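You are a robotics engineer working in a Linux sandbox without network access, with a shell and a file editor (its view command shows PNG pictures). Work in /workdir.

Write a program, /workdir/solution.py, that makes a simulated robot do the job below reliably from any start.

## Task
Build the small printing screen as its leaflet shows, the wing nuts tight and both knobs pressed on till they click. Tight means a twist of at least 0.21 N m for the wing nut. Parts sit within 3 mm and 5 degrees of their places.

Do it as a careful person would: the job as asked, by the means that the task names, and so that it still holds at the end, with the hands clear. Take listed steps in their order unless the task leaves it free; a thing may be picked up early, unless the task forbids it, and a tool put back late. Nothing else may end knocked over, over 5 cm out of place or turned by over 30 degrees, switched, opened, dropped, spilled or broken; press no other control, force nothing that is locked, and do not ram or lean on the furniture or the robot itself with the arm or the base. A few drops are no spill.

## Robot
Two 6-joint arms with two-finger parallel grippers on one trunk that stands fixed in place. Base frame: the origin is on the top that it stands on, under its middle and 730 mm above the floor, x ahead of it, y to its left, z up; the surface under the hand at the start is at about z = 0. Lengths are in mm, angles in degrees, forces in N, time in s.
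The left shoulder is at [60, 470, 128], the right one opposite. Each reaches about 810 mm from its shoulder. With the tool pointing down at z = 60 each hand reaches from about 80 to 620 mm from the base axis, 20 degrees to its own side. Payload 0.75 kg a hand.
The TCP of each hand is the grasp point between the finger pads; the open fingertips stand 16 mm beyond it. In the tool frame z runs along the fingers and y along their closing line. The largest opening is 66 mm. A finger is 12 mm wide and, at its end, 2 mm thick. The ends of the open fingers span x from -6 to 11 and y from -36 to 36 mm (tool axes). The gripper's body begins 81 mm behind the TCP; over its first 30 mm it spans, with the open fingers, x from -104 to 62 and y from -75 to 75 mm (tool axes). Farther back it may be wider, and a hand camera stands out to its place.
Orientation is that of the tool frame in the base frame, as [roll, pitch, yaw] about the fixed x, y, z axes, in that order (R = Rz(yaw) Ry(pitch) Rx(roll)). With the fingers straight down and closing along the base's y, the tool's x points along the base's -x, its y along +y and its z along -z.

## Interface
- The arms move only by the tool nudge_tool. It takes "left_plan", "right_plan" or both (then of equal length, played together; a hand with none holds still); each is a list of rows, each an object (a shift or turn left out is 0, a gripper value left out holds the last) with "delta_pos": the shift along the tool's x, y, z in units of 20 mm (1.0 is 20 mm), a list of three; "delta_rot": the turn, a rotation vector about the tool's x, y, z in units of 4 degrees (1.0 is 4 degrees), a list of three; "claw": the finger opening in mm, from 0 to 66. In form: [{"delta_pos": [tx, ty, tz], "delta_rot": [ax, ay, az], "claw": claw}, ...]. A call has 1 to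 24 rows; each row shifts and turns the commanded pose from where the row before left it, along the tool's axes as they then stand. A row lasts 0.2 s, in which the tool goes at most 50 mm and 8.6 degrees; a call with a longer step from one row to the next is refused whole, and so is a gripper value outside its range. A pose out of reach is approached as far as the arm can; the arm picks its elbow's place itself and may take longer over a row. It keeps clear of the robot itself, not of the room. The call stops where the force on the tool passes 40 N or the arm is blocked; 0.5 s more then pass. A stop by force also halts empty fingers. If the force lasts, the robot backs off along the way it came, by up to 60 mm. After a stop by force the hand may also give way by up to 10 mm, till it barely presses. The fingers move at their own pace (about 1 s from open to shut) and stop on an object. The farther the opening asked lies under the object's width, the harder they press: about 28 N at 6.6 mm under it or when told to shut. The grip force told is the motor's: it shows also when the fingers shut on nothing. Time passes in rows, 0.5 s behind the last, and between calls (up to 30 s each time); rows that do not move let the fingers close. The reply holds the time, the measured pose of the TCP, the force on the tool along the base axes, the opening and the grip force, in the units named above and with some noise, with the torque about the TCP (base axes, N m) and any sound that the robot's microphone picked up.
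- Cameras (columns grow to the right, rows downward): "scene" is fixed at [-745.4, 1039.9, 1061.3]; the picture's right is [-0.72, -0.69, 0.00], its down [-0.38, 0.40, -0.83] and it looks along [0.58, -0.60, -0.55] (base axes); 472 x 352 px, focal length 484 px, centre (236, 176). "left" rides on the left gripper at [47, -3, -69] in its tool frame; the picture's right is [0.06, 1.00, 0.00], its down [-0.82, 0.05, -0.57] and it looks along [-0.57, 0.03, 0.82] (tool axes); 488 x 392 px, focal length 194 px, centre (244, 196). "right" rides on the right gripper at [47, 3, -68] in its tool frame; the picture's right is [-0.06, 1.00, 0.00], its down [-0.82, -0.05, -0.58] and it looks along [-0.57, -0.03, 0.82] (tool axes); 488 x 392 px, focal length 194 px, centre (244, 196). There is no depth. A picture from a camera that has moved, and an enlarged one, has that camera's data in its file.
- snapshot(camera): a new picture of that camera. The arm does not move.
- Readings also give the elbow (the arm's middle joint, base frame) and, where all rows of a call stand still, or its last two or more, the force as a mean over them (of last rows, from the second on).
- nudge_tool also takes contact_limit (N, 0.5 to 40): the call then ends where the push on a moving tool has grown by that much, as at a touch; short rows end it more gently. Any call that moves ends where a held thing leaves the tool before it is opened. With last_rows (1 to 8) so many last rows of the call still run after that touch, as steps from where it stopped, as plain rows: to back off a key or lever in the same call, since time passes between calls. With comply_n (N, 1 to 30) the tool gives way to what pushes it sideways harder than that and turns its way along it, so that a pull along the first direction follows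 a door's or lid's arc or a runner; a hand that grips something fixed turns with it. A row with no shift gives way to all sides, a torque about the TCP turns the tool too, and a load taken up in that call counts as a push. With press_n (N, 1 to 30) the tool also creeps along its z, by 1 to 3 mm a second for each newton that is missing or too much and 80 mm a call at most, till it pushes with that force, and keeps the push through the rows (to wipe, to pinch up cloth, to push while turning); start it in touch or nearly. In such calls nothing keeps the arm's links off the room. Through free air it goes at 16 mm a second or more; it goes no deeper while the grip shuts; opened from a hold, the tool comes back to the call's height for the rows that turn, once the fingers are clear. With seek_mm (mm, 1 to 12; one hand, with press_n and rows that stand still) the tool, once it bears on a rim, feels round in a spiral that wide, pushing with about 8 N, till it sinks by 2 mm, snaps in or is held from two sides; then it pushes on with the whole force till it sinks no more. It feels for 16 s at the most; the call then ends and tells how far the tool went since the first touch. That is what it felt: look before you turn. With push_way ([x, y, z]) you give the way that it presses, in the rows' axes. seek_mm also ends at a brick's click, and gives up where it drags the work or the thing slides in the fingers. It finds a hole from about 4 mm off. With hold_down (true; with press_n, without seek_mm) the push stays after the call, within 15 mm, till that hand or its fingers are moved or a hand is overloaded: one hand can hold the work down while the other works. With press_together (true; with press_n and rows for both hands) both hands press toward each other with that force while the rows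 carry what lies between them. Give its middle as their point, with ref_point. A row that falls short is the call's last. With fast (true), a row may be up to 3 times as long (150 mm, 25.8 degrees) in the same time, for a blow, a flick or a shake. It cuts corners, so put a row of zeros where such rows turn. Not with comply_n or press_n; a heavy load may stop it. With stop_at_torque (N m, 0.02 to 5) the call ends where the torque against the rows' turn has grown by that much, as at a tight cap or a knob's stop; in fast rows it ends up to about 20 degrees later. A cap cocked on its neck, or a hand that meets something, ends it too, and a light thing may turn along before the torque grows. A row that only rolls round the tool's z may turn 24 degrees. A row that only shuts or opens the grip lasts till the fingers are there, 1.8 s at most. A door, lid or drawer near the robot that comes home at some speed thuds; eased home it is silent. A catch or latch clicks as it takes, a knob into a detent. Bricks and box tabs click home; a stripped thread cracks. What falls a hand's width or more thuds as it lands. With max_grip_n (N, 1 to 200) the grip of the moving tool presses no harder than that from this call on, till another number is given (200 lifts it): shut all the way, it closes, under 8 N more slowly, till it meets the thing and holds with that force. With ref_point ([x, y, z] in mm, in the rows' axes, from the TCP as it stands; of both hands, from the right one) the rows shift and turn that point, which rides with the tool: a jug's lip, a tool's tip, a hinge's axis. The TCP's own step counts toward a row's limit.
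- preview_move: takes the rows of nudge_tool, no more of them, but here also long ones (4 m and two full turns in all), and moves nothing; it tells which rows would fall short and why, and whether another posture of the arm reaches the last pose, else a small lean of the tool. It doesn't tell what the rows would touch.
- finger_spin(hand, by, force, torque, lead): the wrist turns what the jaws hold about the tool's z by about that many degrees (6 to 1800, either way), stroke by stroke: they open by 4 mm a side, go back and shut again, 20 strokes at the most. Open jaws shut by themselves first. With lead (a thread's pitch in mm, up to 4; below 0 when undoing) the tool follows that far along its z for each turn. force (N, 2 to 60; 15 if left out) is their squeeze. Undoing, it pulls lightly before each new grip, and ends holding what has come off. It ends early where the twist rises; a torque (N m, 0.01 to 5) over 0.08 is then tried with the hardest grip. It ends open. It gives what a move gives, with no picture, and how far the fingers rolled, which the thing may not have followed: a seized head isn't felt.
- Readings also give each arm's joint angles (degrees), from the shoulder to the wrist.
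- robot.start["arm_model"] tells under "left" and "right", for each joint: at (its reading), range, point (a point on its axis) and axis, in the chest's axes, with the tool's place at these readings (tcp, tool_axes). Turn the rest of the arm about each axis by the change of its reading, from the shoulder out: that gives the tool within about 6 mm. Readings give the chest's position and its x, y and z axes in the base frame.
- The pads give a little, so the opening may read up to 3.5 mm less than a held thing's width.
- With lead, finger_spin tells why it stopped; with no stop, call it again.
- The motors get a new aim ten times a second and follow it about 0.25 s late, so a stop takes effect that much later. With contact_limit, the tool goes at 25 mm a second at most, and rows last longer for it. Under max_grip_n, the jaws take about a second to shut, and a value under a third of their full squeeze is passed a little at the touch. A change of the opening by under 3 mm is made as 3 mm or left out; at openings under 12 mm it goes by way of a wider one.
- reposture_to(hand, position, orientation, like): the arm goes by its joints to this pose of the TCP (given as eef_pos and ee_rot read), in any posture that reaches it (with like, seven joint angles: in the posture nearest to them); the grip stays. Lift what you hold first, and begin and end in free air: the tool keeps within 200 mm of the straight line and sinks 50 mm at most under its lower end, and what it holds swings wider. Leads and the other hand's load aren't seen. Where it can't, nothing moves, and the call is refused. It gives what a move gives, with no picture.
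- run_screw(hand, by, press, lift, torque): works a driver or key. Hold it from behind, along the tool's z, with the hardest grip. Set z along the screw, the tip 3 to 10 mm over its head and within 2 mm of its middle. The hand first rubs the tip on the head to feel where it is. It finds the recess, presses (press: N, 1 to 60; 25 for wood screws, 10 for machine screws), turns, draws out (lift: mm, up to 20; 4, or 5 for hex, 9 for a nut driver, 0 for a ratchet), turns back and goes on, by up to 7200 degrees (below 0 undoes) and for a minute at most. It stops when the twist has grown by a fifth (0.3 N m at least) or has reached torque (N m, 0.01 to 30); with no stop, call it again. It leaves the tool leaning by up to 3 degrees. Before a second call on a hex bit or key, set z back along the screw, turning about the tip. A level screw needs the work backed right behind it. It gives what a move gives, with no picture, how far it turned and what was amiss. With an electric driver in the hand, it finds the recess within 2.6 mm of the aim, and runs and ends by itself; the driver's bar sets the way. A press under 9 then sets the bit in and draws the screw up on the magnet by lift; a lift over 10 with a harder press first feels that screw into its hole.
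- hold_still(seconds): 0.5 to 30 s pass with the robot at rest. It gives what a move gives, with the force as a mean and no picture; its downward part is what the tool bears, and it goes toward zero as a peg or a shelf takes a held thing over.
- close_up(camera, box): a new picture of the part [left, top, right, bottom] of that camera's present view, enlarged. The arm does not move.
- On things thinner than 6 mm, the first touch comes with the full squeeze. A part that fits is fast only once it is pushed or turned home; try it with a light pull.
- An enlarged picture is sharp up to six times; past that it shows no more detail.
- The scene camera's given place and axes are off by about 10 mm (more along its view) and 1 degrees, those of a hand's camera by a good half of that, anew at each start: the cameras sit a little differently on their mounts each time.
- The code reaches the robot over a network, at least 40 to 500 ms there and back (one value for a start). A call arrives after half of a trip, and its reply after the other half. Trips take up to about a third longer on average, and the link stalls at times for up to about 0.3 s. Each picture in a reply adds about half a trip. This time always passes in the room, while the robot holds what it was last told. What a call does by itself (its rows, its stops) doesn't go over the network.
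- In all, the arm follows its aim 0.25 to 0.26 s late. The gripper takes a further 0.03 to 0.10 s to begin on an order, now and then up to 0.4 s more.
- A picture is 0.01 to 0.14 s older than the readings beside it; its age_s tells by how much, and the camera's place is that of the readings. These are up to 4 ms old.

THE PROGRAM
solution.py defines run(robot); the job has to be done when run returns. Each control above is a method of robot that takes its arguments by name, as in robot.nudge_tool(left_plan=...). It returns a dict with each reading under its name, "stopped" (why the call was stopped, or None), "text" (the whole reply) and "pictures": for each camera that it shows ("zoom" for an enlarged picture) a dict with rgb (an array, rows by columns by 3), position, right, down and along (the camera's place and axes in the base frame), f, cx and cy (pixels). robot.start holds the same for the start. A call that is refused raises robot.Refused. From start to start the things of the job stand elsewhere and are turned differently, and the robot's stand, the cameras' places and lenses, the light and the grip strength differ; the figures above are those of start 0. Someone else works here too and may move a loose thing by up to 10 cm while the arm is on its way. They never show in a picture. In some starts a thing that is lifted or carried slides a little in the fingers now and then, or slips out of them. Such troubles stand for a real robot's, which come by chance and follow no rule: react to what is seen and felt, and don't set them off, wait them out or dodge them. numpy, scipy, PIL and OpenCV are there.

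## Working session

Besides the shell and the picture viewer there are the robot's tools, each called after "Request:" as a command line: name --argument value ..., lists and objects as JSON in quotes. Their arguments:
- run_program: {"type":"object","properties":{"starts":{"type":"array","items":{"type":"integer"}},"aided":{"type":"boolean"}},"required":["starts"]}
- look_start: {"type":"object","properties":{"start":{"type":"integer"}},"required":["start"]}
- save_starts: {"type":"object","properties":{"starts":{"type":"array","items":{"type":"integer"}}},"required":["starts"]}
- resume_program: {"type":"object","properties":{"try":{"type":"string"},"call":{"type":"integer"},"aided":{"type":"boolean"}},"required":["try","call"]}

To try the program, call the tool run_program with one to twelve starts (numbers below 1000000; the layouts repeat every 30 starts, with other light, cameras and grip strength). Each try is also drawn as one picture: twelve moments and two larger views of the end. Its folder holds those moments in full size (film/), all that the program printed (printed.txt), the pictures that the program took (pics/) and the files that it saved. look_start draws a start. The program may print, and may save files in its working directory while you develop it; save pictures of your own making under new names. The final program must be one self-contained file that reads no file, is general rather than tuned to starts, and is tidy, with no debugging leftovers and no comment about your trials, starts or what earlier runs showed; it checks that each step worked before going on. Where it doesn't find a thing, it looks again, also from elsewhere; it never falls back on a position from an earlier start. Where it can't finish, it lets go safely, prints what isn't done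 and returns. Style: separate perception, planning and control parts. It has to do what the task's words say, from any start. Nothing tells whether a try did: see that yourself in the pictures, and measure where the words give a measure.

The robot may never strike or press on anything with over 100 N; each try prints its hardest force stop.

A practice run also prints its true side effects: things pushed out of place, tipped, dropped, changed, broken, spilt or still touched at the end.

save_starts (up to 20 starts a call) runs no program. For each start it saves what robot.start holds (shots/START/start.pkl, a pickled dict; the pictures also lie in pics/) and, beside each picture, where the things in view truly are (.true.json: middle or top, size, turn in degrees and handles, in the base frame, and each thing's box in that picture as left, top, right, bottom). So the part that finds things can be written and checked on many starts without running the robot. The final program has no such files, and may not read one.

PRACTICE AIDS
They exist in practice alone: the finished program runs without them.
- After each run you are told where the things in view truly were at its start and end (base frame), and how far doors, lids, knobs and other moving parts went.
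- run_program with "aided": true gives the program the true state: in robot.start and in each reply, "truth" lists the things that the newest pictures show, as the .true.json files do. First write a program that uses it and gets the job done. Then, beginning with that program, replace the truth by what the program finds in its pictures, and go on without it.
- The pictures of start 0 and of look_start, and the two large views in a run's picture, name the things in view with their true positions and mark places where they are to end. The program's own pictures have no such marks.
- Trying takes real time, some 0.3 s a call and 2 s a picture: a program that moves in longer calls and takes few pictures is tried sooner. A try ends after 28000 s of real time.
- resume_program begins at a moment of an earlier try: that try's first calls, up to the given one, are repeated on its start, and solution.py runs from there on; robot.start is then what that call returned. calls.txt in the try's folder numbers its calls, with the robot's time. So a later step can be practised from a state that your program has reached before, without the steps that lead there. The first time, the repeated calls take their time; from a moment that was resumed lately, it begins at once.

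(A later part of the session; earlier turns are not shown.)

```bash
cd /workdir; cat src/c_edges.py src/f_paths.py; sed -n 1,118p src/d_calibration.py
```

```text
# ======================================================================================
# Perception: pictures, and fitting a model's pose to their edges
# ======================================================================================


def contrast(a, b):
    """How unlike two colours (in linear light) look."""
    return 260 * np.linalg.norm(a ** 0.22 - b ** 0.22, axis=-1)


class Picture:
    """A picture, its camera's pose, and the posed models that may hide things in it."""

    def __init__(self, data, camera, blockers=()):
        self.rgb = np.ascontiguousarray(data["rgb"][..., :3])
        self.f, self.centre = data["f"], np.array([data["cx"], data["cy"]], float)
        self.size = np.array(self.rgb.shape[1::-1])
        self.camera, self.blockers = camera, list(blockers)
        self.light = cv2.GaussianBlur(((self.rgb.astype(np.float32) + 14) / 269) ** 2.4, (0, 0), 0.8)
        steps = contrast(self.light[2:], self.light[:-2])
        self.faint = 3.0 + 1.5 * float(np.percentile(steps, 40))

    def relative_to(self, frame):
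        """The same picture with all poses given in another frame."""
        other, back = copy.copy(self), inverse(frame)
        other.camera = back @ self.camera
        other.blockers = [(model, back @ T, margin) for model, T, margin in self.blockers]
        return other

    def project(self, X):
        Y = apply(inverse(self.camera), X)
        return self.centre + self.f * Y[..., :2] / np.maximum(Y[..., 2:], 1e-3)

    def inside(self, uv, border=3.0):
        return np.all((uv > border) & (uv < self.size - border), axis=-1)

    def on_plane(self, uv, z):
        """Where the rays through these pixels meet the height z."""
        uv = np.asarray(uv, float)
        rays = np.concatenate([(uv - self.centre) / self.f, np.ones_like(uv[..., :1])], -1) @ self.camera[:3, :3].T
        return self.camera[:3, 3] + rays * (z - self.camera[2, 3]) / np.minimum(rays[..., 2:], -1e-3)

    def hidden(self, X, extra=()):
        hidden = np.zeros(len(X), bool)
        for model, T, margin in self.blockers + list(extra):
            back = inverse(T)
            hidden |= model.hides(apply(back, self.camera[:3, 3]), apply(back, X), margin)
        return hidden

    def shows(self, X, border=3.0):
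        return self.inside(self.project(X), border) & ~self.hidden(X)

    def colours(self, uv):
        grid = (uv - 0.5).astype(np.float32)
        return cv2.remap(self.light, grid[..., 0], grid[..., 1], cv2.INTER_LINEAR, borderMode=cv2.BORDER_REPLICATE)


def edge_samples(picture, model, T, blockers, limit=350):
    """Evenly spaced points (model frame) on the edges that the picture should show."""
    eye = apply(inverse(T), picture.camera[:3, 3])
    a, b, weight, owner = model.edges_seen_from(eye)
    ua, ub = picture.project(apply(T, a)), picture.project(apply(T, b))
    length = np.linalg.norm(ub - ua, axis=1) * (picture.inside(ua) | picture.inside(ub))
    ends = np.cumsum(np.minimum(length, 200))
    if not len(ends) or ends[-1] < 10:
        return np.zeros((0, 3)), np.zeros((0, 3)), np.zeros(0)
    step = max(2.0, ends[-1] / limit)
    places = np.arange(step / 2, ends[-1], step)
    k = np.searchsorted(ends, places)
    X = b[k] + (a - b)[k] * ((ends[k] - places) / np.minimum(length[k], 200))[:, None]
    world = apply(T, X)
    keep = picture.inside(picture.project(world), 4) & ~model.self_hidden(eye, X, owner[k])
    keep &= ~picture.hidden(world, blockers)
    return X[keep], unit(b - a)[k][keep], weight[k][keep]


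def match_edges(picture, world, along, reach):
    """For each point: the nearest strong edge across its line, the line's normal, the edge's clarity."""
    uv = picture.project(world)
    tangent = unit(picture.project(world + 0.05 * along) - uv)
    normal = np.c_[tangent[:, 1], -tangent[:, 0]]
    offsets = np.arange(-np.ceil(reach) - 2, np.ceil(reach) + 2.1, 0.5)
    line = uv[:, None] + normal[:, None] * offsets[None, :, None]
    profile = sum(picture.colours(line + tangent[:, None] * s) for s in (-1.5, 0, 1.5)) / 3
    slope = np.linalg.norm(profile[:, 4:] - profile[:, :-4], axis=2)
    left, middle, right = slope[:, :-2], slope[:, 1:-1], slope[:, 2:]
    offsets, strength = offsets[3:-3], contrast(profile[:, 5:-1], profile[:, 1:-5])
    merit = np.sqrt(strength) * np.exp(-0.7 * (offsets / reach) ** 2) * ((middle >= left) & (middle > right))
    rows, k = np.arange(len(uv)), merit.argmax(1)
    a, b, c = left[rows, k], middle[rows, k], right[rows, k]
    offset = offsets[k] + 0.25 * np.clip((c - a) / np.maximum(2 * b - a - c, 1e-9), -1, 1)
    clarity = np.clip(strength[rows, k] / picture.faint - 1, 0, 1) * (merit[rows, k] > 0)
    return uv + normal * offset[:, None], normal, clarity


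class Fit:
    """A fitted pose, the share of its edges that were found, and how well the edges fix it."""

    def __init__(self, T, quality=0.0, count=0, information=None):
        self.pose, self.quality, self.count, self.information = T, quality, count, information


def fit_model(pictures, model, start, spread, search, prior=None, blockers=()):
    """Moves the model from `start` till its edges lie on those of the pictures.

    The spread says how far the pose may lie from the prior: turns about and shifts along the
    base axes at the model's origin. The search lists how far (mm) to look for edges in each round.
    """
    prior = start if prior is None else prior
    stiffness = 1 / np.array(spread, float) ** 2
    fit = Fit(start)
    for distance in search:
        T, matches = fit.pose, []
        for picture in pictures:
            X, along, weight = edge_samples(picture, model, T, blockers)
            if len(X) > 5:
                depth = np.median(apply(inverse(picture.camera) @ T, X)[:, 2])
                scale = picture.f / depth
                reach = float(np.clip(distance * scale, 2.0, 60.0))
                found = match_edges(picture, apply(T, X), along @ T[:3, :3].T, reach)
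                matches.append((picture, X, weight, reach, 0.25 + 0.08 * scale, *found))
        if not matches:
            return Fit(T)
        for _ in range(3):
            H, g, found, total = np.zeros((6, 6)), np.zeros(6), 0.0, 0.0
            for picture, X, weight, reach, noise, edge, normal, clarity in matches:
                world = apply(T, X)
                Y = apply(inverse(picture.camera), world)
                miss = ((edge - picture.project(world)) * normal).sum(1)
                pull = np.c_[normal, -(normal * Y[:, :2]).sum(1) / Y[:, 2]] * (picture.f / Y[:, 2:])
                pull = pull @ picture.camera[:3, :3].T
                J = np.c_[np.radians(np.cross(world - T[:3, 3], pull)), pull]
                w = weight * clarity / (1 + (miss / max(reach / 3, noise)) ** 2) ** 2
                w *= min(1.0, 40 / weight.sum()) / max(noise, reach / 10) ** 2
                H += J.T @ (J * w[:, None])
                g += J.T @ (w * miss)
                found += (weight * clarity * np.exp(-(miss / (2.5 * noise)) ** 2)).sum()
                total += weight.sum()
            back = pose_error(prior, T)[[3, 4, 5, 0, 1, 2]]
            step = np.linalg.solve(H + np.diag(stiffness), g + stiffness * back)
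            T = pose(rot_of(step[:3]) @ T[:3, :3], T[:3, 3] + step[3:])
        fit = Fit(T, found / total, sum(len(match[1]) for match in matches), H)
    return fit


def camera_pose(data):
    U, _, V = np.linalg.svd(np.c_[data["right"], data["down"], data["along"]])
    return pose(U @ V, data["position"])
# ======================================================================================
# Planning: reach and ways
# ======================================================================================

TIP = np.array([(0.0, 0.0, FINGERTIP)])


def eased(count):
    """Shares of a way, one for each row, with shorter steps at both ends."""
    steps = np.r_[0.5, np.ones(count - 1), 0.35, 0.15] if count > 1 else np.array([0.6, 0.3, 0.1])
    return np.cumsum(steps) / steps.sum()


def swing_path(side, q0, q1, step=40.0):
    """Joint angles on a way by the joints, raised where the fingertips would dip under both ends."""
    probe = [forward(side, q) for q in np.linspace(q0, q1, 9)]
    moves = np.abs([pose_error(b, a) for a, b in zip(probe, probe[1:])])
    count = 8 * max(np.linalg.norm(moves[:, :3], axis=1).max() / step, np.linalg.norm(moves[:, 3:], axis=1).max() / 7.3)
    path = []
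    for t in eased(int(count) + 1):
        q = q0 + t * (q1 - q0)
        T = forward(side, q)
        dip = probe[0][2, 3] + t * (probe[-1][2, 3] - probe[0][2, 3]) - T[2, 3]
        q[1] -= np.degrees(max(dip, 0) / max(radius_of(side, T[:3, 3]), 150))
        path.append(q)
    return path


class Room:
    """What hands and arms must keep off: the table, the robot's trunk, the leaflet and the side wall."""

    HAND = np.array([(x, y, z) for x in (-104, 62) for y in (-75, 75) for z in (-81, -112)]
                    + [(95, y, z) for y in (-25, 25) for z in (-80, -125)], float)

    def __init__(self):
        self.wall = -575.0
        self.leaflet = (-220.0, 280.0, 550.0)
        self.clutter = np.zeros(GRID.shape[:2], bool)
        self.joint_offsets = {side: np.zeros(6) for side in SHOULDER}

    def take_limits(self, fixed):
        """Reads the places of the wall, the leaflet and other people's things from the map of fixed things."""
        x, y = GRID[:, 0, 0], GRID[0, :, 1]
        self.clutter = grown(fixed & (y > 300), 10)
        walled = (fixed[(x > 250) & (x < 550)].mean(0) > 0.5) & (y < -500)
        self.wall = y[walled].max() + 4 if walled.any() else y[0]
        labels = cv2.connectedComponents(opened(fixed, 20).astype(np.uint8))[1]
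        ahead = labels[x > 560][:, np.abs(y) < 300]
        if ahead.any():
            X = GRID[labels == np.bincount(ahead[ahead > 0]).argmax()]
            foot = X[X[:, 0] < X[:, 0].min() + 70]
            self.leaflet = (foot[:, 1].min(), foot[:, 1].max(), X[:, 0].min())

    def on_table(self, p):
        """Whether a point lies on the part of the table that the arms work on."""
        return p[0] > 40 and self.wall + 8 < p[1] < 560 and min(radius_of(side, p) for side in SHOULDER) < 690

    def over_clutter(self, X):
        return bool(self.clutter[cells_of(X[X[:, 2] < 165])].any())

    def clearance(self, side, q, load=TIP):
        """How far the arm and its load (points in the tool's frame) stay from all that."""
        T, points, _ = chain(side, q)
        hand, load = apply(T, self.HAND), apply(T, load)
        shoulder_back = SHOULDER[side] + rot_z(q[0]) @ rot_y(q[1]) @ (-25, 0, 320)

        def from_trunk(X):
            return np.hypot(X[:, 0] + 94, np.maximum(np.abs(X[:, 1]) - 183, 0)).min() - 94
        X = np.vstack([hand, load, points[3] + (40, 0, 0)])
        right, left, front = self.leaflet
        leaflet = np.max([X[:, 1] - left - 10, right - 10 - X[:, 1], front + 0.5 * X[:, 2] - X[:, 0], X[:, 2] - 290], axis=0)
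        return min(hand[:, 2].min() - 4, leaflet.min(),
                   from_trunk(np.linspace(points[2], points[3], 12)) - 126,
                   from_trunk(apply(T, [(-60, 0, -173), (18, 0, -119)])) - 90,
                   hand[:, 1].min() - self.wall - 8, points[3, 1] - self.wall - 60,
                   shoulder_back[1] - self.wall - 15, load[:, 1].min() - self.wall, from_trunk(load),
                   np.linalg.norm(load[:, :2] - SHOULDER[side][:2], axis=1).min() - 85)

    def posture(self, side, tool, margin=7.0):
        """The joint angles for a pose that the arm can take freely, else None."""
        q = solve_joints(side, tool)
        free = q is not None and within_limits(q - self.joint_offsets[side], margin) and self.clearance(side, q) > margin
        return q if free else None

    def reachable(self, side, tool, margin=7.0):
        return self.posture(side, tool, margin) is not None

    def route(self, side, q0, q1, load, step):
        """Joint angles on the clearest of a few ways, straight by the joints or by a folded posture; else None."""
        folded = solve_joints(side, from_shoulder(side, 35, 340, 200))
        first, second = (np.r_[folded[:5], q[5]] for q in (q0, q1))
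        offsets, ways = self.joint_offsets[side], []
        needed = min(0, *(self.clearance(side, q + offsets, load) for q in (q0, q1))) - 5
        for stops in ([q0, q1], [q0, first, second, q1]):
            path = [q for a, b in zip(stops, stops[1:]) for q in swing_path(side, a, b, step)]
            if min(self.clearance(side, q + offsets, load) for q in path) > needed:
                ways.append((sum(self.over_clutter(apply(forward(side, q + offsets), load)) for q in path), path))
                if ways[-1][0] == 0:
                    break
        return min(ways, key=lambda way: way[0])[1] if ways else None


def from_shoulder(side, azimuth, radius, z, turn=0.0, lean=0.0):
    """A tool pose by its bearing (toward the other arm) and distance from the shoulder."""
    azimuth *= -1 if side == "left" else 1
    p = SHOULDER[side] * (1, 1, 0) + rot_z(azimuth) @ (radius, 0, z)
    return tool_pose(p, azimuth + turn, lean)


def bearing(side, p):
    return heading(np.asarray(p)[:2] - SHOULDER[side][:2])


def radius_of(side, p):
    return norm(np.asarray(p)[:2] - SHOULDER[side][:2])


def panel_views(room, side, centre, count=9):
    """Tool poses that show the panel from postures as unlike as may be."""
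    options = []
    for turn, lean, bank, distance in itertools.product(range(-150, 151, 50), (-35, -15, 0, 20), (-22, 0, 22), (150, 230)):
        outward = bearing(side, centre)
        R = rot_z(outward) @ rot_y(lean) @ rot_x(bank) @ tool_pose((0, 0, 0), turn)[:3, :3]
        T = pose(R, centre - R @ (47 - 0.13 * (distance + 69), 0, distance))
        if T[2, 3] > 115 and room.reachable(side, T, 12) and apply(T, Room.HAND)[:, 2].min() > 150:
            options.append((solve_joints(side, T), T, distance))
    if not options:
        return []
    scale = np.array([10, 20, 25, 30, 25, 90])
    chosen = [min(options, key=lambda o: abs(o[0][5]) + abs(o[0][3]) + abs(o[0][4] - 65) - o[2])]
    while len(chosen) < min(count, len(options)):
        chosen.append(max(options, key=lambda o: min(norm((o[0] - c[0]) / scale) for c in chosen)))
    tour = [chosen.pop(0)]
    while chosen:
        tour.append(chosen.pop(int(np.argmin([np.abs(c[0] - tour[-1][0]).sum() for c in chosen]))))
    return [T for _, T, _ in tour]
# ======================================================================================
# Perception: where the hands and their cameras truly are
# ======================================================================================


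def skew(v):
    return np.array([[0, -v[2], v[1]], [v[2], 0, -v[0]], [-v[1], v[0], 0]])


def carried(lever):
    """Turns a (turn, shift) at one point into that at a point `lever` away from it."""
    return np.block([[np.eye(3), np.zeros((3, 3))], [-np.radians(skew(lever)), np.eye(3)]])


class Calibration:
    """One arm's errors: joint offsets, sag under load, a tilted base and a shifted camera."""

    SPREAD = np.r_[[2.5] * 6, 0.01, 0.06, 0.1, 0.3, 0.25, 0.01, 0.4, 0.4, 0.01, 0.7, 0.7, 0.7,
                   0.3, 0.3, 0.3, 0.3, 0.3, 0.3]

    def __init__(self, side, read_tool, given_camera):
        self.side = side
        self.given_mount = inverse(read_tool) @ given_camera
        self.seen_mount = self.given_mount
        self.errors = np.zeros(len(self.SPREAD))

    def base(self):
        centre = shift(*SHOULDER[self.side])
        return centre @ twist(self.errors[12:18]) @ inverse(centre)

    def mount(self):
        return twist(self.errors[18:]) @ self.seen_mount

    def joint_error(self, q):
        return self.errors[:6] + self.errors[6:12] * gravity_load(self.side, q)

    def tool(self, q):
        """The true tool pose at these joint readings."""
        return self.base() @ forward(self.side, q + self.joint_error(q))

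    def joints(self, tool):
        """The joint readings at which the tool truly has this pose, or None."""
        q = solve_joints(self.side, inverse(self.base()) @ tool)
        return None if q is None else q - self.joint_error(q - self.errors[:6])

    def joints_of_picture(self, data):
        return solve_joints(self.side, camera_pose(data) @ inverse(self.given_mount))

    def sensitivity(self, q):
        """The tool's (turn, shift) for a unit of each error."""
        tool = self.tool(q)
        J = jacobian(self.side, q + self.joint_error(q))[[3, 4, 5, 0, 1, 2]]
        return np.hstack([J, J * gravity_load(self.side, q), carried(tool[:3, 3] - SHOULDER[self.side]),
                          np.kron(np.eye(2), tool[:3, :3])])

    def fit_mount(self, data, gap):
        """Finds the camera's place from the fingertips in its picture; tells how well they matched."""
        picture, model = Picture(data, self.given_mount), finger_outlines(gap)
        X, along, _ = edge_samples(picture, model, np.eye(4), (), limit=80)
        out = unit(np.cross(X - self.given_mount[:3, 3], along)) * np.sign(X[:, 1:2])
        shifts = np.array(list(itertools.product(range(-20, 21, 2), range(-20, 21, 2), range(-15, 16, 3))), float)
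        beside, within = (picture.colours(picture.project(X + way * 1.5 * out + shifts[:, None])).sum(2) for way in (1, -1))
        darker = np.clip(np.log(beside / within), -0.7, 0.7).mean(1)
        fits = [fit_model([picture], model, shift(*shifts[k]), (0.5, 0.5, 0.5, 8, 8, 8), (2, 1.5, 1, 0.5, 0.3), np.eye(4))
                for k in np.argsort(-darker)[:4]]
        best = max(fits, key=lambda fit: fit.quality)
        if best.quality > 0.75:
            self.seen_mount = inverse(best.pose) @ self.given_mount
        return best.quality


class Sighting:
    """The panel as one camera saw it at known joint readings."""

    def __init__(self, calibration, q, camera, fit):
        self.calibration, self.q = calibration, q
        self.in_camera = inverse(camera) @ fit.pose
        move = carried(calibration.tool(q)[:3, 3] - fit.pose[:3, 3])
        scatter = move @ np.linalg.inv(fit.information + 1e-4 * np.eye(6)) @ move.T
        scatter += np.diag([0.15, 0.15, 0.15, 0.35, 0.35, 0.35]) ** 2
        self.whiten = np.linalg.inv(np.linalg.cholesky(scatter))

    def panel(self):
        return self.calibration.tool(self.q) @ self.calibration.mount() @ self.in_camera


def calibrate(calibrations, sightings):
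    """Fits the arms' errors so that all sightings show one panel flat on the table.

    Returns the panel's pose and how far (in standard deviations) each sighting disagrees.
    """
    size = len(Calibration.SPREAD)
    first = sightings[-1].panel()
    place = np.array([first[0, 3], first[1, 3], yaw_of(first)])
    stiffness = np.r_[np.tile(Calibration.SPREAD ** -2, len(calibrations)), np.zeros(3)]
    for turn in range(10):
        panel = flat_pose(*place)
        H = np.diag(stiffness)
        g = -stiffness * np.concatenate([c.errors for c in calibrations] + [place])
        misses = []
        for sighting in sightings:
            calibration, seen = sighting.calibration, sighting.panel()
            move = carried(calibration.tool(sighting.q)[:3, 3] - seen[:3, 3])
            miss = sighting.whiten @ move @ pose_error(panel, seen)[[3, 4, 5, 0, 1, 2]]
            J = np.zeros((6, len(g)))
            k = calibrations.index(calibration) * size
            J[:, k:k + size] = calibration.sensitivity(sighting.q)
            J[:, -3:] = -move[:, [3, 4, 2]]
            J = sighting.whiten @ J
            misses.append(norm(miss) / np.sqrt(6))
            weight = 1 / (1 + (misses[-1] / (2.5 if turn > 2 else 30)) ** 2)
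            H += weight * J.T @ J
            g += weight * J.T @ miss
        step = np.linalg.solve(H, g)
        for k, calibration in enumerate(calibrations):
            calibration.errors = calibration.errors + step[k * size:(k + 1) * size]
        place = place + step[-3:]
    return flat_pose(*place), np.array(misses)
```

View /workdir/start0/pics/000_scene.png

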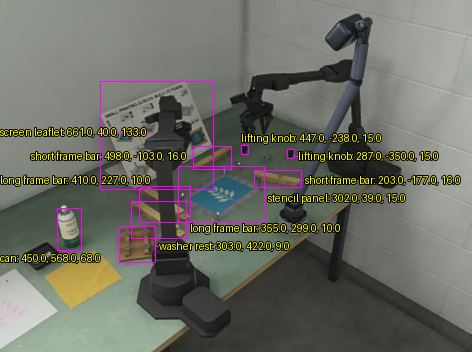

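```bash
cd /workdir; ls; ls dev | tr '\n' ' '; echo; cat dev/wrap.py dev/ed.py dev/n.sh dev/rp.py dev/sv.py dev/build.py dev/t_resume.py; ls runs | tail -12
```

```text
__pycache__
dev
pics
runs
shots
solution.py
src
start0
build.py bundle.py bundle2.py det1.py det2.py dims.py dims2.py dims3.py dv.py ed.py few.py fing.pkl fitall.py fitarm.py fitfing.py fits.pkl jl.py jl2.py jl3.py jl4.py jl5.py jl6.py jl7.py jl8.py jl9.py ks.py layouts.py leaf.pkl lib0.py mont.py mos.py mounts.pkl mounts.py n.sh plot.py probe.pkl q.py q2.py rp.py sol.py sv.py t1.py t10.py t11.py t12.py t13.py t14.py t15.py t2.py t3.py t4.py t5.py t6.py t7.py t8.py t9.py t_bar.py t_dead.py t_fing.py t_knob.py t_nut1.py t_nut2.py t_nut3.py t_nutcap.py t_probe.py t_rep.py t_resume.py t_seek.py t_servo.py t_start.py t_survey.py t_views.py t_wash.py vis0.py world.py wrap.py 
import pickle as _pk, traceback as _tb, io as _io, base64 as _b64, zlib as _zl
class _Proxy:
    def __init__(s,r): s._r=r; s.start=r.start; s.Refused=r.Refused; s.log=[]; s.f=open('replies.txt','w'); s.n=globals().get('CALL0',0); s.truth={}; s.clock=0
    def __getattr__(s,name):
        fn=getattr(s._r,name)
        def call(**kw):
            try: r=fn(**kw)
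            except s._r.Refused as e:
                s.n+=1; s.f.write(f"{s.n} {name} REFUSED {e}\n"); raise
            s.n+=1; s.log.append((name,kw,{k:v for k,v in r.items() if k!='pictures'})); s.clock=r.get('clock') or getattr(s,'clock',0)
            if name not in('snapshot','close_up','preview_move'):
                keep=[l for l in r['text'].split('\n') if not any(l.startswith(p) for p in ('left_','right_','chest','clock'))]
                side='left' if 'left_plan' in kw or kw.get('hand')=='left' else 'right'
                s.f.write(f"{s.n} {name[:5]} {side[0]} t={r.get('clock')} n={len(kw.get(side+'_plan',[]))} { {k:v for k,v in kw.items() if 'plan' not in k and k not in ('like','hand')} or ''} p={r.get(side+'_eef_pos')} F={r.get(side+'_contact_force')} M={r.get(side+'_moment')} gap={r.get(side+'_finger_gap')} {r.get(side+'_finger_force')} {[l[:300] for l in keep if 'allow a turn' not in l and not l.startswith('truth')] or ''}\n"); s.f.flush()
            return r
        return call
class _P(_pk.Pickler):
    def persistent_id(s,o):
        if isinstance(o,_Proxy): return 'robot'
        if isinstance(o,Kind): return 'kind:'+o.name
        if isinstance(o,type) and globals().get(o.__name__) is o and o.__module__==Kind.__module__: return 'class:'+o.__name__
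class _U(_pk.Unpickler):
    def persistent_load(s,k):
        if k=='robot': return globals().get('PROXY')
        if k.startswith('kind:'): return [x for x in LEAFLET_ORDER if x.name==k[5:]][0]
        return globals()[k[6:]]
def _plain(o):
    if isinstance(o,_Proxy): return ('@robot',)
    if isinstance(o,Kind): return ('@kind',o.name)
    if id(o) in _memo: return ('@ref',id(o))
    if type(o).__name__ in globals() and hasattr(o,'__dict__') and not isinstance(o,np.ndarray):
        _memo.add(id(o)); return ('@obj',type(o).__name__,id(o),{k:_plain(v) for k,v in o.__dict__.items()})
    if isinstance(o,dict): return {k:_plain(v) for k,v in o.items() if k not in('truth','text','arm_model')}
    if isinstance(o,list): return [_plain(v) for v in o]
    if isinstance(o,tuple) and any(hasattr(v,'__dict__') and not isinstance(v,np.ndarray) for v in o): raise TypeError(o)
    if isinstance(o,np.ndarray) and o.size>50000 and o.dtype==np.float32: return np.round(o).astype(np.int16)
    return o
def _build(o):
    if isinstance(o,tuple) and o and isinstance(o[0],str):
        if o[0]=='@robot': return globals().get('PROXY')
        if o[0]=='@kind': return [x for x in LEAFLET_ORDER if x.name==o[1]][0]
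        if o[0]=='@ref': return _objs[o[1]]
        if o[0]=='@obj':
            x=object.__new__(globals()[o[1]]); _objs[o[2]]=x; x.__dict__.update({k:_build(v) for k,v in o[3].items()}); return x
    if isinstance(o,dict): return {k:_build(v) for k,v in o.items()}
    if isinstance(o,list): return [_build(v) for v in o]
    return o
_objs={}
def checkpoint(job,name=''):
    globals()['_memo']=set()
    open(f'ck_{PROXY.n:04d}_{name}.bin','wb').write(_zl.compress(_pk.dumps(_plain(job))))
def restored(data=None):
    return _build(_pk.loads(_zl.decompress(data or _b64.b64decode(STATE))))
def note(*a):
    np.set_printoptions(precision=1,suppress=True,linewidth=200)
    PROXY.f.write('# '+' '.join(str(round(float(x),2)) if isinstance(x,(float,np.floating)) else str(x) for x in a)+'\n'); PROXY.f.flush()
def keep(name,picture,*items):
    img=(255*(picture.rgb[...,::-1]/255.)**.8).astype(np.uint8)
    for j,(m,T) in enumerate(items):
        X,al,w=edge_samples(picture,m,T,(),150)
        for p in picture.project(apply(T,X)): cv2.circle(img,tuple(int(round((v-.5)*16)) for v in p),12,[(0,0,255),(255,0,255),(0,255,255),(255,80,0)][j%4],-1,cv2.LINE_AA,4)
    cv2.putText(img,f'{PROXY.n} {name}',(3,14),0,.5,(0,255,255)); cv2.imwrite(f'k_{PROXY.n:04d}_{name}.jpg',img)
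    _pk.dump((picture.camera,picture.tool if hasattr(picture,'tool') else None,[T for m,T in items]),open(f'k_{PROXY.n:04d}_{name}.pkl','wb'))
_run=globals().get('run')
def run(robot):
    P=_Proxy(robot); globals()['PROXY']=P
    try: _run(P)
    except Exception: print(_tb.format_exc()[-700:]); P.f.write(_tb.format_exc())
    finally: _pk.dump(P.log,open('calls.pkl','wb'))
import re,sys
def sub(path,old,new,count=1):
    p='/workdir/src/'+path; s=open(p).read()
    assert s.count(old)>=1,(path,old[:60]); assert count==0 or s.count(old)==count,(path,old[:60],s.count(old))
    open(p,'w').write(s.replace(old,new))
def method(path,name,new):
    """replace a def (with decorator) by new text ('' deletes)"""
    p='/workdir/src/'+path; s=open(p).read()
    m=list(re.finditer(r'^( *)(@\w+.*\n *)?def '+name+r'\(',s,re.M)); assert len(m)==1,(name,len(m)); m=m[0]
    ind=len(m.group(1)); e=re.compile(r'\n\n+(?= {0,%d}[^ \n])'%ind).search(s,m.end())
    end=e.start()+1 if e else len(s)
    if new: s=s[:m.start()]+new.strip('\n')+'\n'+s[end:]
    else: s=s[:m.start()]+s[e.end():] if e and (ind==0 or s[e.end()]==' ') else s[:m.start()].rstrip('\n')+'\n'+s[end:]
    open(p,'w').write(s)
#!/bin/bash
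# notes of a run with the number of the last call
awk '/^[0-9]/{n=$1} /^#/{$1=""; print n $0} /^(Trace|  File|[A-Za-z]*Error)/{print}' /workdir/runs/$1*/replies.txt | sed 's/  */ /g; s/\[ /[/g; s/ \]/]/g; s/\.\([] ]\)/\1/g' | awk -v a=${2:-0} -v b=${3:-99999} '$1+0>=a && $1+0<=b || $1+0==0' | cut -c1-${4:-260}
from dv import *
import sol, functools, os
exec(open('/workdir/dev/wrap.py').read().split('def checkpoint')[0]+'''
def restored(data): return _build(_pk.loads(_zl.decompress(data)))''',sol.__dict__)
def folder(run): return sorted(glob.glob(f'/workdir/runs/{run}*'))[0]
@functools.lru_cache(None)
def calls(run):
    L=pickle.load(open(folder(run)+'/calls.pkl','rb')); out={}; n=None
    refused=[int(l.split()[0]) for l in open(folder(run)+'/replies.txt') if 'REFUSED' in l[:40]]
    first=[l.split() for l in open(folder(run)+'/replies.txt') if l[0].isdigit()][0]
    n=int(first[0])-1-[k for k,c in enumerate(L) if c[0] not in('snapshot','close_up','preview_move')][0]
    for c in L:
        n+=1
        while n in refused: n+=1
        out[n]=c
    return out
def job_at(run,n):
    cks=sorted(glob.glob(folder(run)+'/ck_*.bin')); ok=[c for c in cks if int(c.split('ck_')[1][:4])<=n]
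    return sol.restored(open((ok or cks[:1])[-1],'rb').read())
def pic(run,n,job=None):
    job=job or job_at(run,n); C=calls(run); name,kw,_=C[n]; side=kw['camera']; arm=job.hands[side].arm
    k=max(m for m in C if m<n and side+'_finger_gap' in C[m][2]); arm.take(C[k][2])
    fs=sorted((f for f in glob.glob(folder(run)+'/pics/*.png') if not os.path.basename(f).startswith('000_')),key=lambda f:int(os.path.basename(f).split('_')[0]))
    ns=[m for m in C if C[m][0] in('snapshot','close_up')]; f=fs[ns.index(n)-len(ns)]
    return arm.picture_of(load(f))
def kept(run,n,name): return pickle.load(open(folder(run)+f'/k_{n:04d}_{name}.pkl','rb'))
def kept_list(run,name): return sorted(int(f.split('/k_')[1][:4]) for f in glob.glob(folder(run)+f'/k_*_{name}.pkl'))
from rp import *
import subprocess
S=sol
def surveys(run):
    return [int(l.split()[0]) for l in subprocess.run(['dev/n.sh',run,'0','99999','40'],capture_output=True,text=True).stdout.split('\n') if ' survey ' in l]
def survey_pics(run,n):
    """pictures of the survey that ended at call n; job state before it"""
    C=calls(run); cks=sorted(int(c.split('ck_')[1][:4]) for c in glob.glob(folder(run)+'/ck_*.bin'))
    job=job_at(run,n+1 if n<cks[0] else n-1)
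    ns=[m for m in C if C[m][0]=='snapshot' and n-90<m<=n+1]
    out=[]
    for side in ('right','left'):
        mine=[]
        while ns and C[ns[-1]][1]['camera']==side and len(mine)<11:
            P=pic(run,ns.pop(),job)
            if abs(P.tool[2,3]-220)>12: break
            mine.append(P)
        t=S.table_tint(mine)
        for P in mine: P.table_tint=t
        out+=mine
    return job,out
def show(table,scene=None,marks=()):
    g=table.light; im=np.dstack([g+table.blue-.13,g,g+table.red-.13]); im=np.clip(np.exp(im)*130,0,255).astype(np.uint8); im[~table.seen]=0
    im=cv2.resize(im,None,fx=2,fy=2,interpolation=cv2.INTER_LINEAR)
    px=lambda p:(int(p[1]+820),int(p[0]+40))
    if scene:
        for part in scene.parts:
            foot,hx,hy,_=part.blocks()[0]; c=S.apply(foot,S.flat(S.rectangle(hx,hy),0))
            cv2.polylines(im,[np.array([px(p) for p in c])],True,(0,0,255) if part.seat is None else (255,0,255),1)
    for p in marks: cv2.circle(im,px(p),14,(0,255,255),1)
    return im[::-1,::-1][60:760,150:1450].copy()
if __name__=='__main__':
    import sys
    run=sys.argv[1]; n=surveys(run)[int(sys.argv[2])]; job,pics=survey_pics(run,n); print(n,len(pics))
    if int(sys.argv[2])==0: job.scene.parts=[]
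    S.survey_table(job.scene,job.room,pics); print([f'{p.kind.name}{p.middle.round()}' for p in job.scene.loose()])
    cv2.imwrite('/workdir/pics/m.png',show(S.TableMap(pics),job.scene))
import sys,glob,base64,os,re
parts=sorted(glob.glob('/workdir/src/*.py'))
extra=[a for a in sys.argv[1:] if a.endswith('.py')]
txt='\n\n'.join(open(p).read().rstrip('\n')+'\n' for p in parts)
open('/workdir/dev/sol.py','w').write(txt+'\n\ndef note(*a): pass\ndef keep(*a): pass\ndef checkpoint(*a): pass\n')
for a in sys.argv[1:]:
    if a.endswith('.bin'):
        n=int(os.path.basename(a).split('_')[1]); print('resume',a.split('/')[-2],'call',n)
        txt+=f"\nCALL0={n}\nSTATE={base64.b64encode(open(a,'rb').read())!r}\n"
for e in extra: txt+='\n\n'+open(e).read()
if 'final' in sys.argv:
    txt=''.join(l for l in txt.splitlines(True) if not re.match(r'\s*(note|keep|checkpoint)\(',l))
if 'lib' not in sys.argv: open('/workdir/solution.py','w').write(txt)
def run(robot):
    job=restored(); job.build()
044_start1
044_start2
044_start3
045_start0
045_start1
045_start2
045_start3
045_start4
045_start5
045_start6
045_start7
046_start0
```

```bash
cd /workdir; for s in 0 1 2 3 4 5 6 7; do echo "== $s"; dev/n.sh 045_start$s 0 99999 150 | grep -E "SETBACK|transfer|Error" | awk '{ if ($2=="transfer") print $1,$2,$3,$4,$5; else print }' | tr '\n' ';' | cut -c1-900; echo; tail -1 runs/045_start$s/calls.txt | cut -c1-80; done; cat dev/t_nutcap.py
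```

```text
== 0
150 transfer left long bar;187 transfer left long bar;340 transfer right short bar;384 transfer left short bar;406 transfer left short bar;456 transfer left washer [259.8;490 transfer left washer [316.1;520 transfer left washer [351.7;677 SETBACK a washer did not go on;773 transfer left washer [350.7;823 transfer left washer [295;873 transfer right wing nut;899 transfer right wing nut;932 SETBACK a wing nut does not sit right;1023 transfer right wing nut;1029 SETBACK a wing nut is not where it was;

1035 1144.9 s nudge_tool
== 1
152 transfer left long bar;205 transfer left long bar;233 transfer right long bar;267 transfer right short bar;414 transfer left short bar;482 transfer left washer [485.4;512 transfer left washer [416.7;668 SETBACK a washer did not go on;768 transfer left washer [414.9;915 SETBACK a washer did not go on;

932 1107.7 s nudge_tool
== 2
151 transfer left long bar;185 transfer left long bar;224 transfer right short bar;257 transfer right short bar;281 transfer right short bar;369 SETBACK a pose is out of reach;457 transfer right short bar;558 transfer left washer [406.3;587 transfer left washer [336.4;618 transfer left washer [413.1;758 SETBACK a washer did not go on;855 transfer left washer [411.4;884 transfer left washer [342.7;932 transfer right wing nut;960 transfer right wing nut;1120 SETBACK a wing nut is not down on its washer;1280 transfer right wing nut;1307 transfer right wing nut;1331 SETBACK stopped in row 2 (right hand): the held thing left the tool; the commanded pose is now the measured one;

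1337 1758.5 s nudge_tool
== 3
150 transfer left long bar;182 transfer left long bar;223 transfer left short bar;269 transfer right short bar;411 SETBACK a short bar did not go on;500 transfer right short bar;575 transfer left washer [402.5;618 SETBACK no washer is in sight and within reach;708 transfer left washer [472.1;735 transfer left washer [397.2;762 transfer left washer [350.4;818 SETBACK no washer is in sight and within reach;

824 908.0 s nudge_tool
== 4
150 transfer left long bar;161 SETBACK stopped in row 9 (left hand): the held thing left the tool; the commanded pose is now the measured one;239 transfer left long bar;251 SETBACK stopped in row 8 (left hand): the held thing left the tool; the commanded pose is now the measured one;

257 307.8 s nudge_tool
== 5
150 transfer left long bar;204 transfer left long bar;250 transfer right short bar;304 transfer right short bar;332 transfer left short bar;355 transfer left short bar;426 transfer left washer [304.6;460 SETBACK a washer does not sit right;550 transfer left washer [302.5;727 SETBACK a washer did not go on;

744 912.0 s nudge_tool
== 6
150 transfer left long bar;237 SETBACK no long bar is in sight and within reach;313 SETBACK no long bar is in sight and within reach;

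317 420.5 s nudge_tool
== 7
152 transfer left long bar;163 SETBACK stopped in row 6 (left hand): the held thing left the tool; the commanded pose is now the measured one;241 transfer left long bar;247 SETBACK a long bar is not where it was;

255 287.3 s nudge_tool
def run(robot):
    job=restored(); scene=job.scene
    transfer = job.planner.next_transfer(NUT)
    hand=job.hand(transfer.side); part=transfer.part; arm=hand.arm
    seat = inverse(scene.panel) @ transfer.goal
    hand.take(part, transfer.grip)
    def state(tag, goal):
        hand.check_hold()
        pic=arm.look_closely(around(arm.tool@hand.held, NUT, 12))
        hand.measure_hold([pic]); nut=arm.tool@hand.held
        w=[p for p in scene.mounted(WASHER) if p.seat==transfer.seat][0]
        fit=best_fit([pic],WASHER.model,[shift(z=z)@goal@shift(z=-2.5) for z in (0,3,6)],(1,1,.01,1,1,5),(3,2,1.2,.7,.4),[(NUT.model,nut,.5)])
        keep(tag,pic,(NUT.model,nut),(WASHER.model,fit.pose))
        note('STATE',tag,pose_error(nut,goal)[:5],'washer',fit.quality,(nut-fit.pose)[:3,3],arm.reply[hand.side+'_contact_force'])
    for ahead, aside, more in ((0,0,0),(0,1,0),(0,-1,0),(1.2,0,0),(-1.2,0,0),(0,1.5,2),(0,-1.5,2),(2,0,2),(-2,0,2)):
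        goal = hand.aim(seat); x = level_x(arm.tool)
        note('STATE TRIAL',ahead,aside,more)
        hand.set_on_pins(shift(*ahead*x+aside*np.cross(UP,x))@goal)
        if more: arm.dip(more)
        state('dipped',goal)
        arm.send([arm.q + arm.slack(arm.q)[0] + (0, arm.slack(arm.q)[1][1] / 2, 0, 0, 0, 0)])
        arm.roll(150,15)
        state('rolled',goal)
        h=arm.tool
        arm.line(shift(z=5)@h)
        state('lifted',goal)
        arm.line(h); arm.relax()
        arm.roll(-190,15)
        arm.line(shift(z=6)@arm.tool)
        arm.roll(40,15)
        state('off',goal)
        arm.line(shift(z=12)@arm.tool)
```

```bash
cd /workdir; cp -r src /tmp/src_bak6; ls runs/045_start0 | grep -v -E "^(k_|ck_)" ; python3 - <<'E'
import sys; sys.path.insert(0,'/workdir/dev')
from ed import *
# ---- pin search
sub('g_plan.py','''def distinct(grips, part):''','''class PinSearch:
    """Chooses where to aim a part at its pins, from a cloud of guesses at how far off they were measured.

    An offset is ahead, aside and, for a bar, how much farther aside its front end is.
    """

    def __init__(self, kind):
        spread = (1.2, 0.6, 0.5) if kind in BARS else (0.8, 0.7, 0.0)
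        self.guesses = np.random.default_rng(1).standard_t(4, (3000, 3)) * spread
        self.guesses[0] = 0
        self.weights = np.ones(len(self.guesses))
        self.ends, self.play = ((1, -1), 1.7) if kind in BARS else ((0,), 1.05 if kind is NUT else 1.5)

    def chances(self, offset):
        """For each guess and each pin, the chance that it finds its hole."""
        miss = self.guesses - offset
        distance = np.hypot(miss[:, :1], miss[:, 1:2] + miss[:, 2:] * self.ends)
        return 0.9 / (1 + np.exp(np.minimum((distance - self.play) / 0.25, 30)))

    def best_offset(self):
        return max(self.guesses[:400], key=lambda offset: self.weights @ self.chances(offset).prod(1))

    def learn(self, offset, went_in):
        """Takes in a failed try; `went_in` tells for each pin whether it surely found its hole."""
        chances = self.chances(offset)
        self.weights *= (1 - chances.prod(1)) * np.where(went_in, chances + 0.1, 1).prod(1)


def distinct(grips, part):''')
sub('i_skills.py','''PIN_SEARCH = ((0, 0), (0, 0), (0.9, 0), (-0.9, 0), (0, 0.8), (0, -0.8), (1.7, 0), (-1.7, 0))
''','''MOST_DIPS = 14
''')
method('i_skills.py','is_on_pins','''
    def pins_entered(self, goal):
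        """For each pin, whether the held part has sunk below its tip."""
        self.look_at_hold()
        note('on pins', self.heights_over(goal) - self.part.kind.drop, tilt_of(self.arm.tool @ self.held))
        return (self.heights_over(goal) < self.part.kind.drop - 1.5) & (tilt_of(self.arm.tool @ self.held) < 10)
''')
method('i_skills.py','bring_home','''
    def hangs_on_thread(self, goal):
        """Whether the washer has stayed close under the held wing nut as that was lifted."""
        arm = self.arm
        self.check_hold()
        picture = arm.look_closely(around(arm.tool @ self.held, NUT, 12) - 3 * UP)
        self.measure_hold([picture])
        nut = arm.tool @ self.held
        starts = [levelled(goal, z) for z in (goal[2, 3] - WASHER_HEIGHT, nut[2, 3] - 6)]
        washer = best_fit([picture], WASHER.model, starts, (1, 1, 0.01, 1, 1, 2), (3, 2, 1.2, 0.7, 0.4), [(NUT.model, nut, 0.5)])
        keep('lift', picture, (NUT.model, nut), (WASHER.model, washer.pose))
        note('lifted', pose_error(nut, goal)[:3], 'washer', washer.quality, (nut - washer.pose)[:3, 3], arm.push)
        return nut[2, 3] - washer.pose[2, 3] < 9.5

    def start_nut(self, goal):
        """Turns the held wing nut on the stud's tip, and tries with a light pull whether it has caught."""
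        arm = self.arm
        middle, half = arm.slack(arm.q)
        arm.send([arm.q + middle + (0, half[1] / 2, 0, 0, 0, 0)])
        angle = min(120 - arm.q[5], 240)
        if arm.roll(angle, 15):
            raise Missed("a wing nut did not go on its thread")
        down = arm.tool
        for lift in (7, 10):
            arm.line(shift(z=lift) @ arm.tool)
            if self.hangs_on_thread(goal):
                arm.line(down)
                return True
        if arm.roll(-angle):
            raise Blocked("the hand can't turn back")
        return False

    def bring_home(self, goal):
        """Takes the held part from its pins' tips as far down as it goes in the grip; tells at which pins it went."""
        part = self.part
        if part.kind is NUT:
            return np.array([self.start_nut(goal)])
        entered = self.pins_entered(goal)
        if entered.all() and part.kind in BARS:
            return entered & self.seat_bar(goal)
        if entered.all() and part.kind is KNOB:
            self.arm.sounds = ""
            self.slide_to(shift(z=2) @ goal)
            part.fast = self.click_in(lambda: self.heights_over(goal)[0] < -4)
        return entered

    def find_pins(self, seat):
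        """Dips the held part here and there round its measured pins till it goes on them."""
        arm, kind, search = self.arm, self.part.kind, PinSearch(self.part.kind)
        lever = np.radians(pin_places(kind)[0, 0]) or 1.0
        for _ in range(MOST_DIPS):
            measured, (ahead, aside, skew) = self.aim(seat), search.best_offset()
            axes = rot_z(yaw_of(measured if kind in BARS else arm.tool))
            goal = shift(*axes @ (ahead, aside, 0)) @ measured @ pose(rot_z(skew / lever))
            self.set_on_pins(goal)
            landed = pose_error(arm.tool @ self.held, measured)
            landed = np.r_[(landed[:3] @ axes)[:2], landed[5] * lever]
            note('offset', np.array([ahead, aside, skew]), 'landed', landed)
            went_in = self.bring_home(goal)
            if went_in.all():
                return
            search.learn(landed, went_in)
            arm.line(arm.above(arm.tool, max(kind.drop + 8 - self.heights_over(goal).min(), 0)))
        raise Missed(f"a {kind.name} did not go on")
''')
method('i_skills.py','mount','''
    def mount(self, index, seat):
        """Puts the held part on the seat with this index; `seat` is its goal in the panel's frame."""
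        part = self.part
        self.find_pins(seat)
        self.arm.relax()
        self.release()
        part.seat = index
        self.rise()
        if not self.sits_right(part):
            part.seat, part.fast, part.seen_closely = None, False, False
            raise Missed(f"a {part.kind.name} does not sit right")
        part.fast |= part.kind in (*BARS, WASHER)
''')
method('i_skills.py','sits_right','''
    def sits_right(self, part):
        """Looks whether a part is on its seat; a wing nut may still be high on its thread."""
        kind, scene = part.kind, self.scene
        scene.snap_to_seat(part)
        self.measure_panel([self.arm.look()])
        seen = self.check_pose(part, 0.35) and scene.is_at_seat(part, part.seat)
        note('sits', seen, pose_error(part.pose, scene.seat_pose(kind, part.seat)))
        scene.snap_to_seat(part)
        return seen
''')
sub('b_parts.py','''    def loose(self, kind=None):''','''    def is_at_seat(self, part, seat):
        """Whether a part's pose is that of a seat; a wing nut or a knob that is not fast yet may stand higher."""
        pins = pin_places(part.kind)
        places = apply(inverse(self.seat_pose(part.kind, seat)) @ part.pose, pins)
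        across = np.linalg.norm(np.abs(places[:, :2]) - np.abs(pins[:, :2]), axis=1).max()
        highest = part.kind.drop + 3 if part.kind in (NUT, KNOB) and not part.fast else 4
        return part.upright and across < 5 and -5 < places[:, 2].max() < highest

    def snap_to_seat(self, part):
        """Gives a mounted part its seat's pose; a wing nut keeps its turn and its height on the thread."""
        seat = self.seat_pose(part.kind, part.seat)
        height = np.clip(part.pose[2, 3] - seat[2, 3], 0, part.kind.drop) * (part.kind in (NUT, KNOB) and not part.fast)
        part.pose = flat_pose(*seat[:2, 3], yaw_of(part.pose), seat[2, 3] + height) if part.kind is NUT else shift(z=height) @ seat

    def adopt_seated(self):
        """Counts the loose parts that were seen on an open seat as mounted."""
        for part in self.loose():
            for seat in self.open_seats(part.kind):
                if part.seen_closely and self.is_at_seat(part, seat):
                    part.seat, part.fast = seat, part.kind in (*BARS, WASHER)
                    self.snap_to_seat(part)

    def loose(self, kind=None):''')
method('i_skills.py','pin_places','')
sub('b_parts.py','''class Part:
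''','''def pin_places(kind):
    """Where the pins go through a part."""
    return np.array([(x * (kind.size[0] / 2 - 14), 0, 0) for x in ((1, -1) if kind in BARS else (0,))], float)


class Part:
''')
E
python3 dev/build.py lib; grep -n "def pin_tips" -B4 src/i_skills.py; dev/n.sh 045_start3 260 420 140 | grep -E "dipped|on pins|offset" | head -30
```

```text
calls.pkl
calls.txt
film
film.png
pics
printed.txt
replies.txt
solution.py
16-    """Points round a part, to frame a close-up."""
17-    return apply(T, kind.middle + (kind.corners - kind.middle) * (1 + 2 * margin / kind.size))
18-
19-
20:def pin_tips(kind, goal):
287 offset 0 0
298 dipped [0.4 2.1 19.3 -0.1 0.1 -0] ahead 2.05
298 on pins [1.3 1] 0.41
305 offset 0 0
313 dipped [-0.7 0.5 19.1 0.4 -0.1 0.2] ahead 0.57
313 on pins [1.5 -1] 0.81
320 offset 0.9 0
330 dipped [-0.1 -0.7 13.7 -0.6 0.2 -0.3] ahead -0.67
330 on pins [-6.8 2.3] 3.17
337 offset -0.9 0
345 dipped [-0.8 1.5 19 0.1 0.1 0.1] ahead 1.57
345 on pins [1.3 -0.1] 0.78
352 offset 0 0.8
362 dipped [-0.6 0.1 17.3 0.1 0 0.3] ahead 0.1
362 on pins [1.7 -6.9] 2.68
369 offset 0 -0.8
378 dipped [-0.3 0.9 17.5 -0.1 0.2 0] ahead 0.95
378 on pins [-0.5 -0.7] 0.48
385 offset 1.7 0
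393 dipped [0.6 -0.4 18 0 -0.1 0.1] ahead -0.48
393 on pins [-0.6 0.9] 0.57
400 offset -1.7 0
409 dipped [0.3 1.5 18.9 0.1 -0.2 0.1] ahead 1.48
409 on pins [1.2 -0.5] 0.56
```

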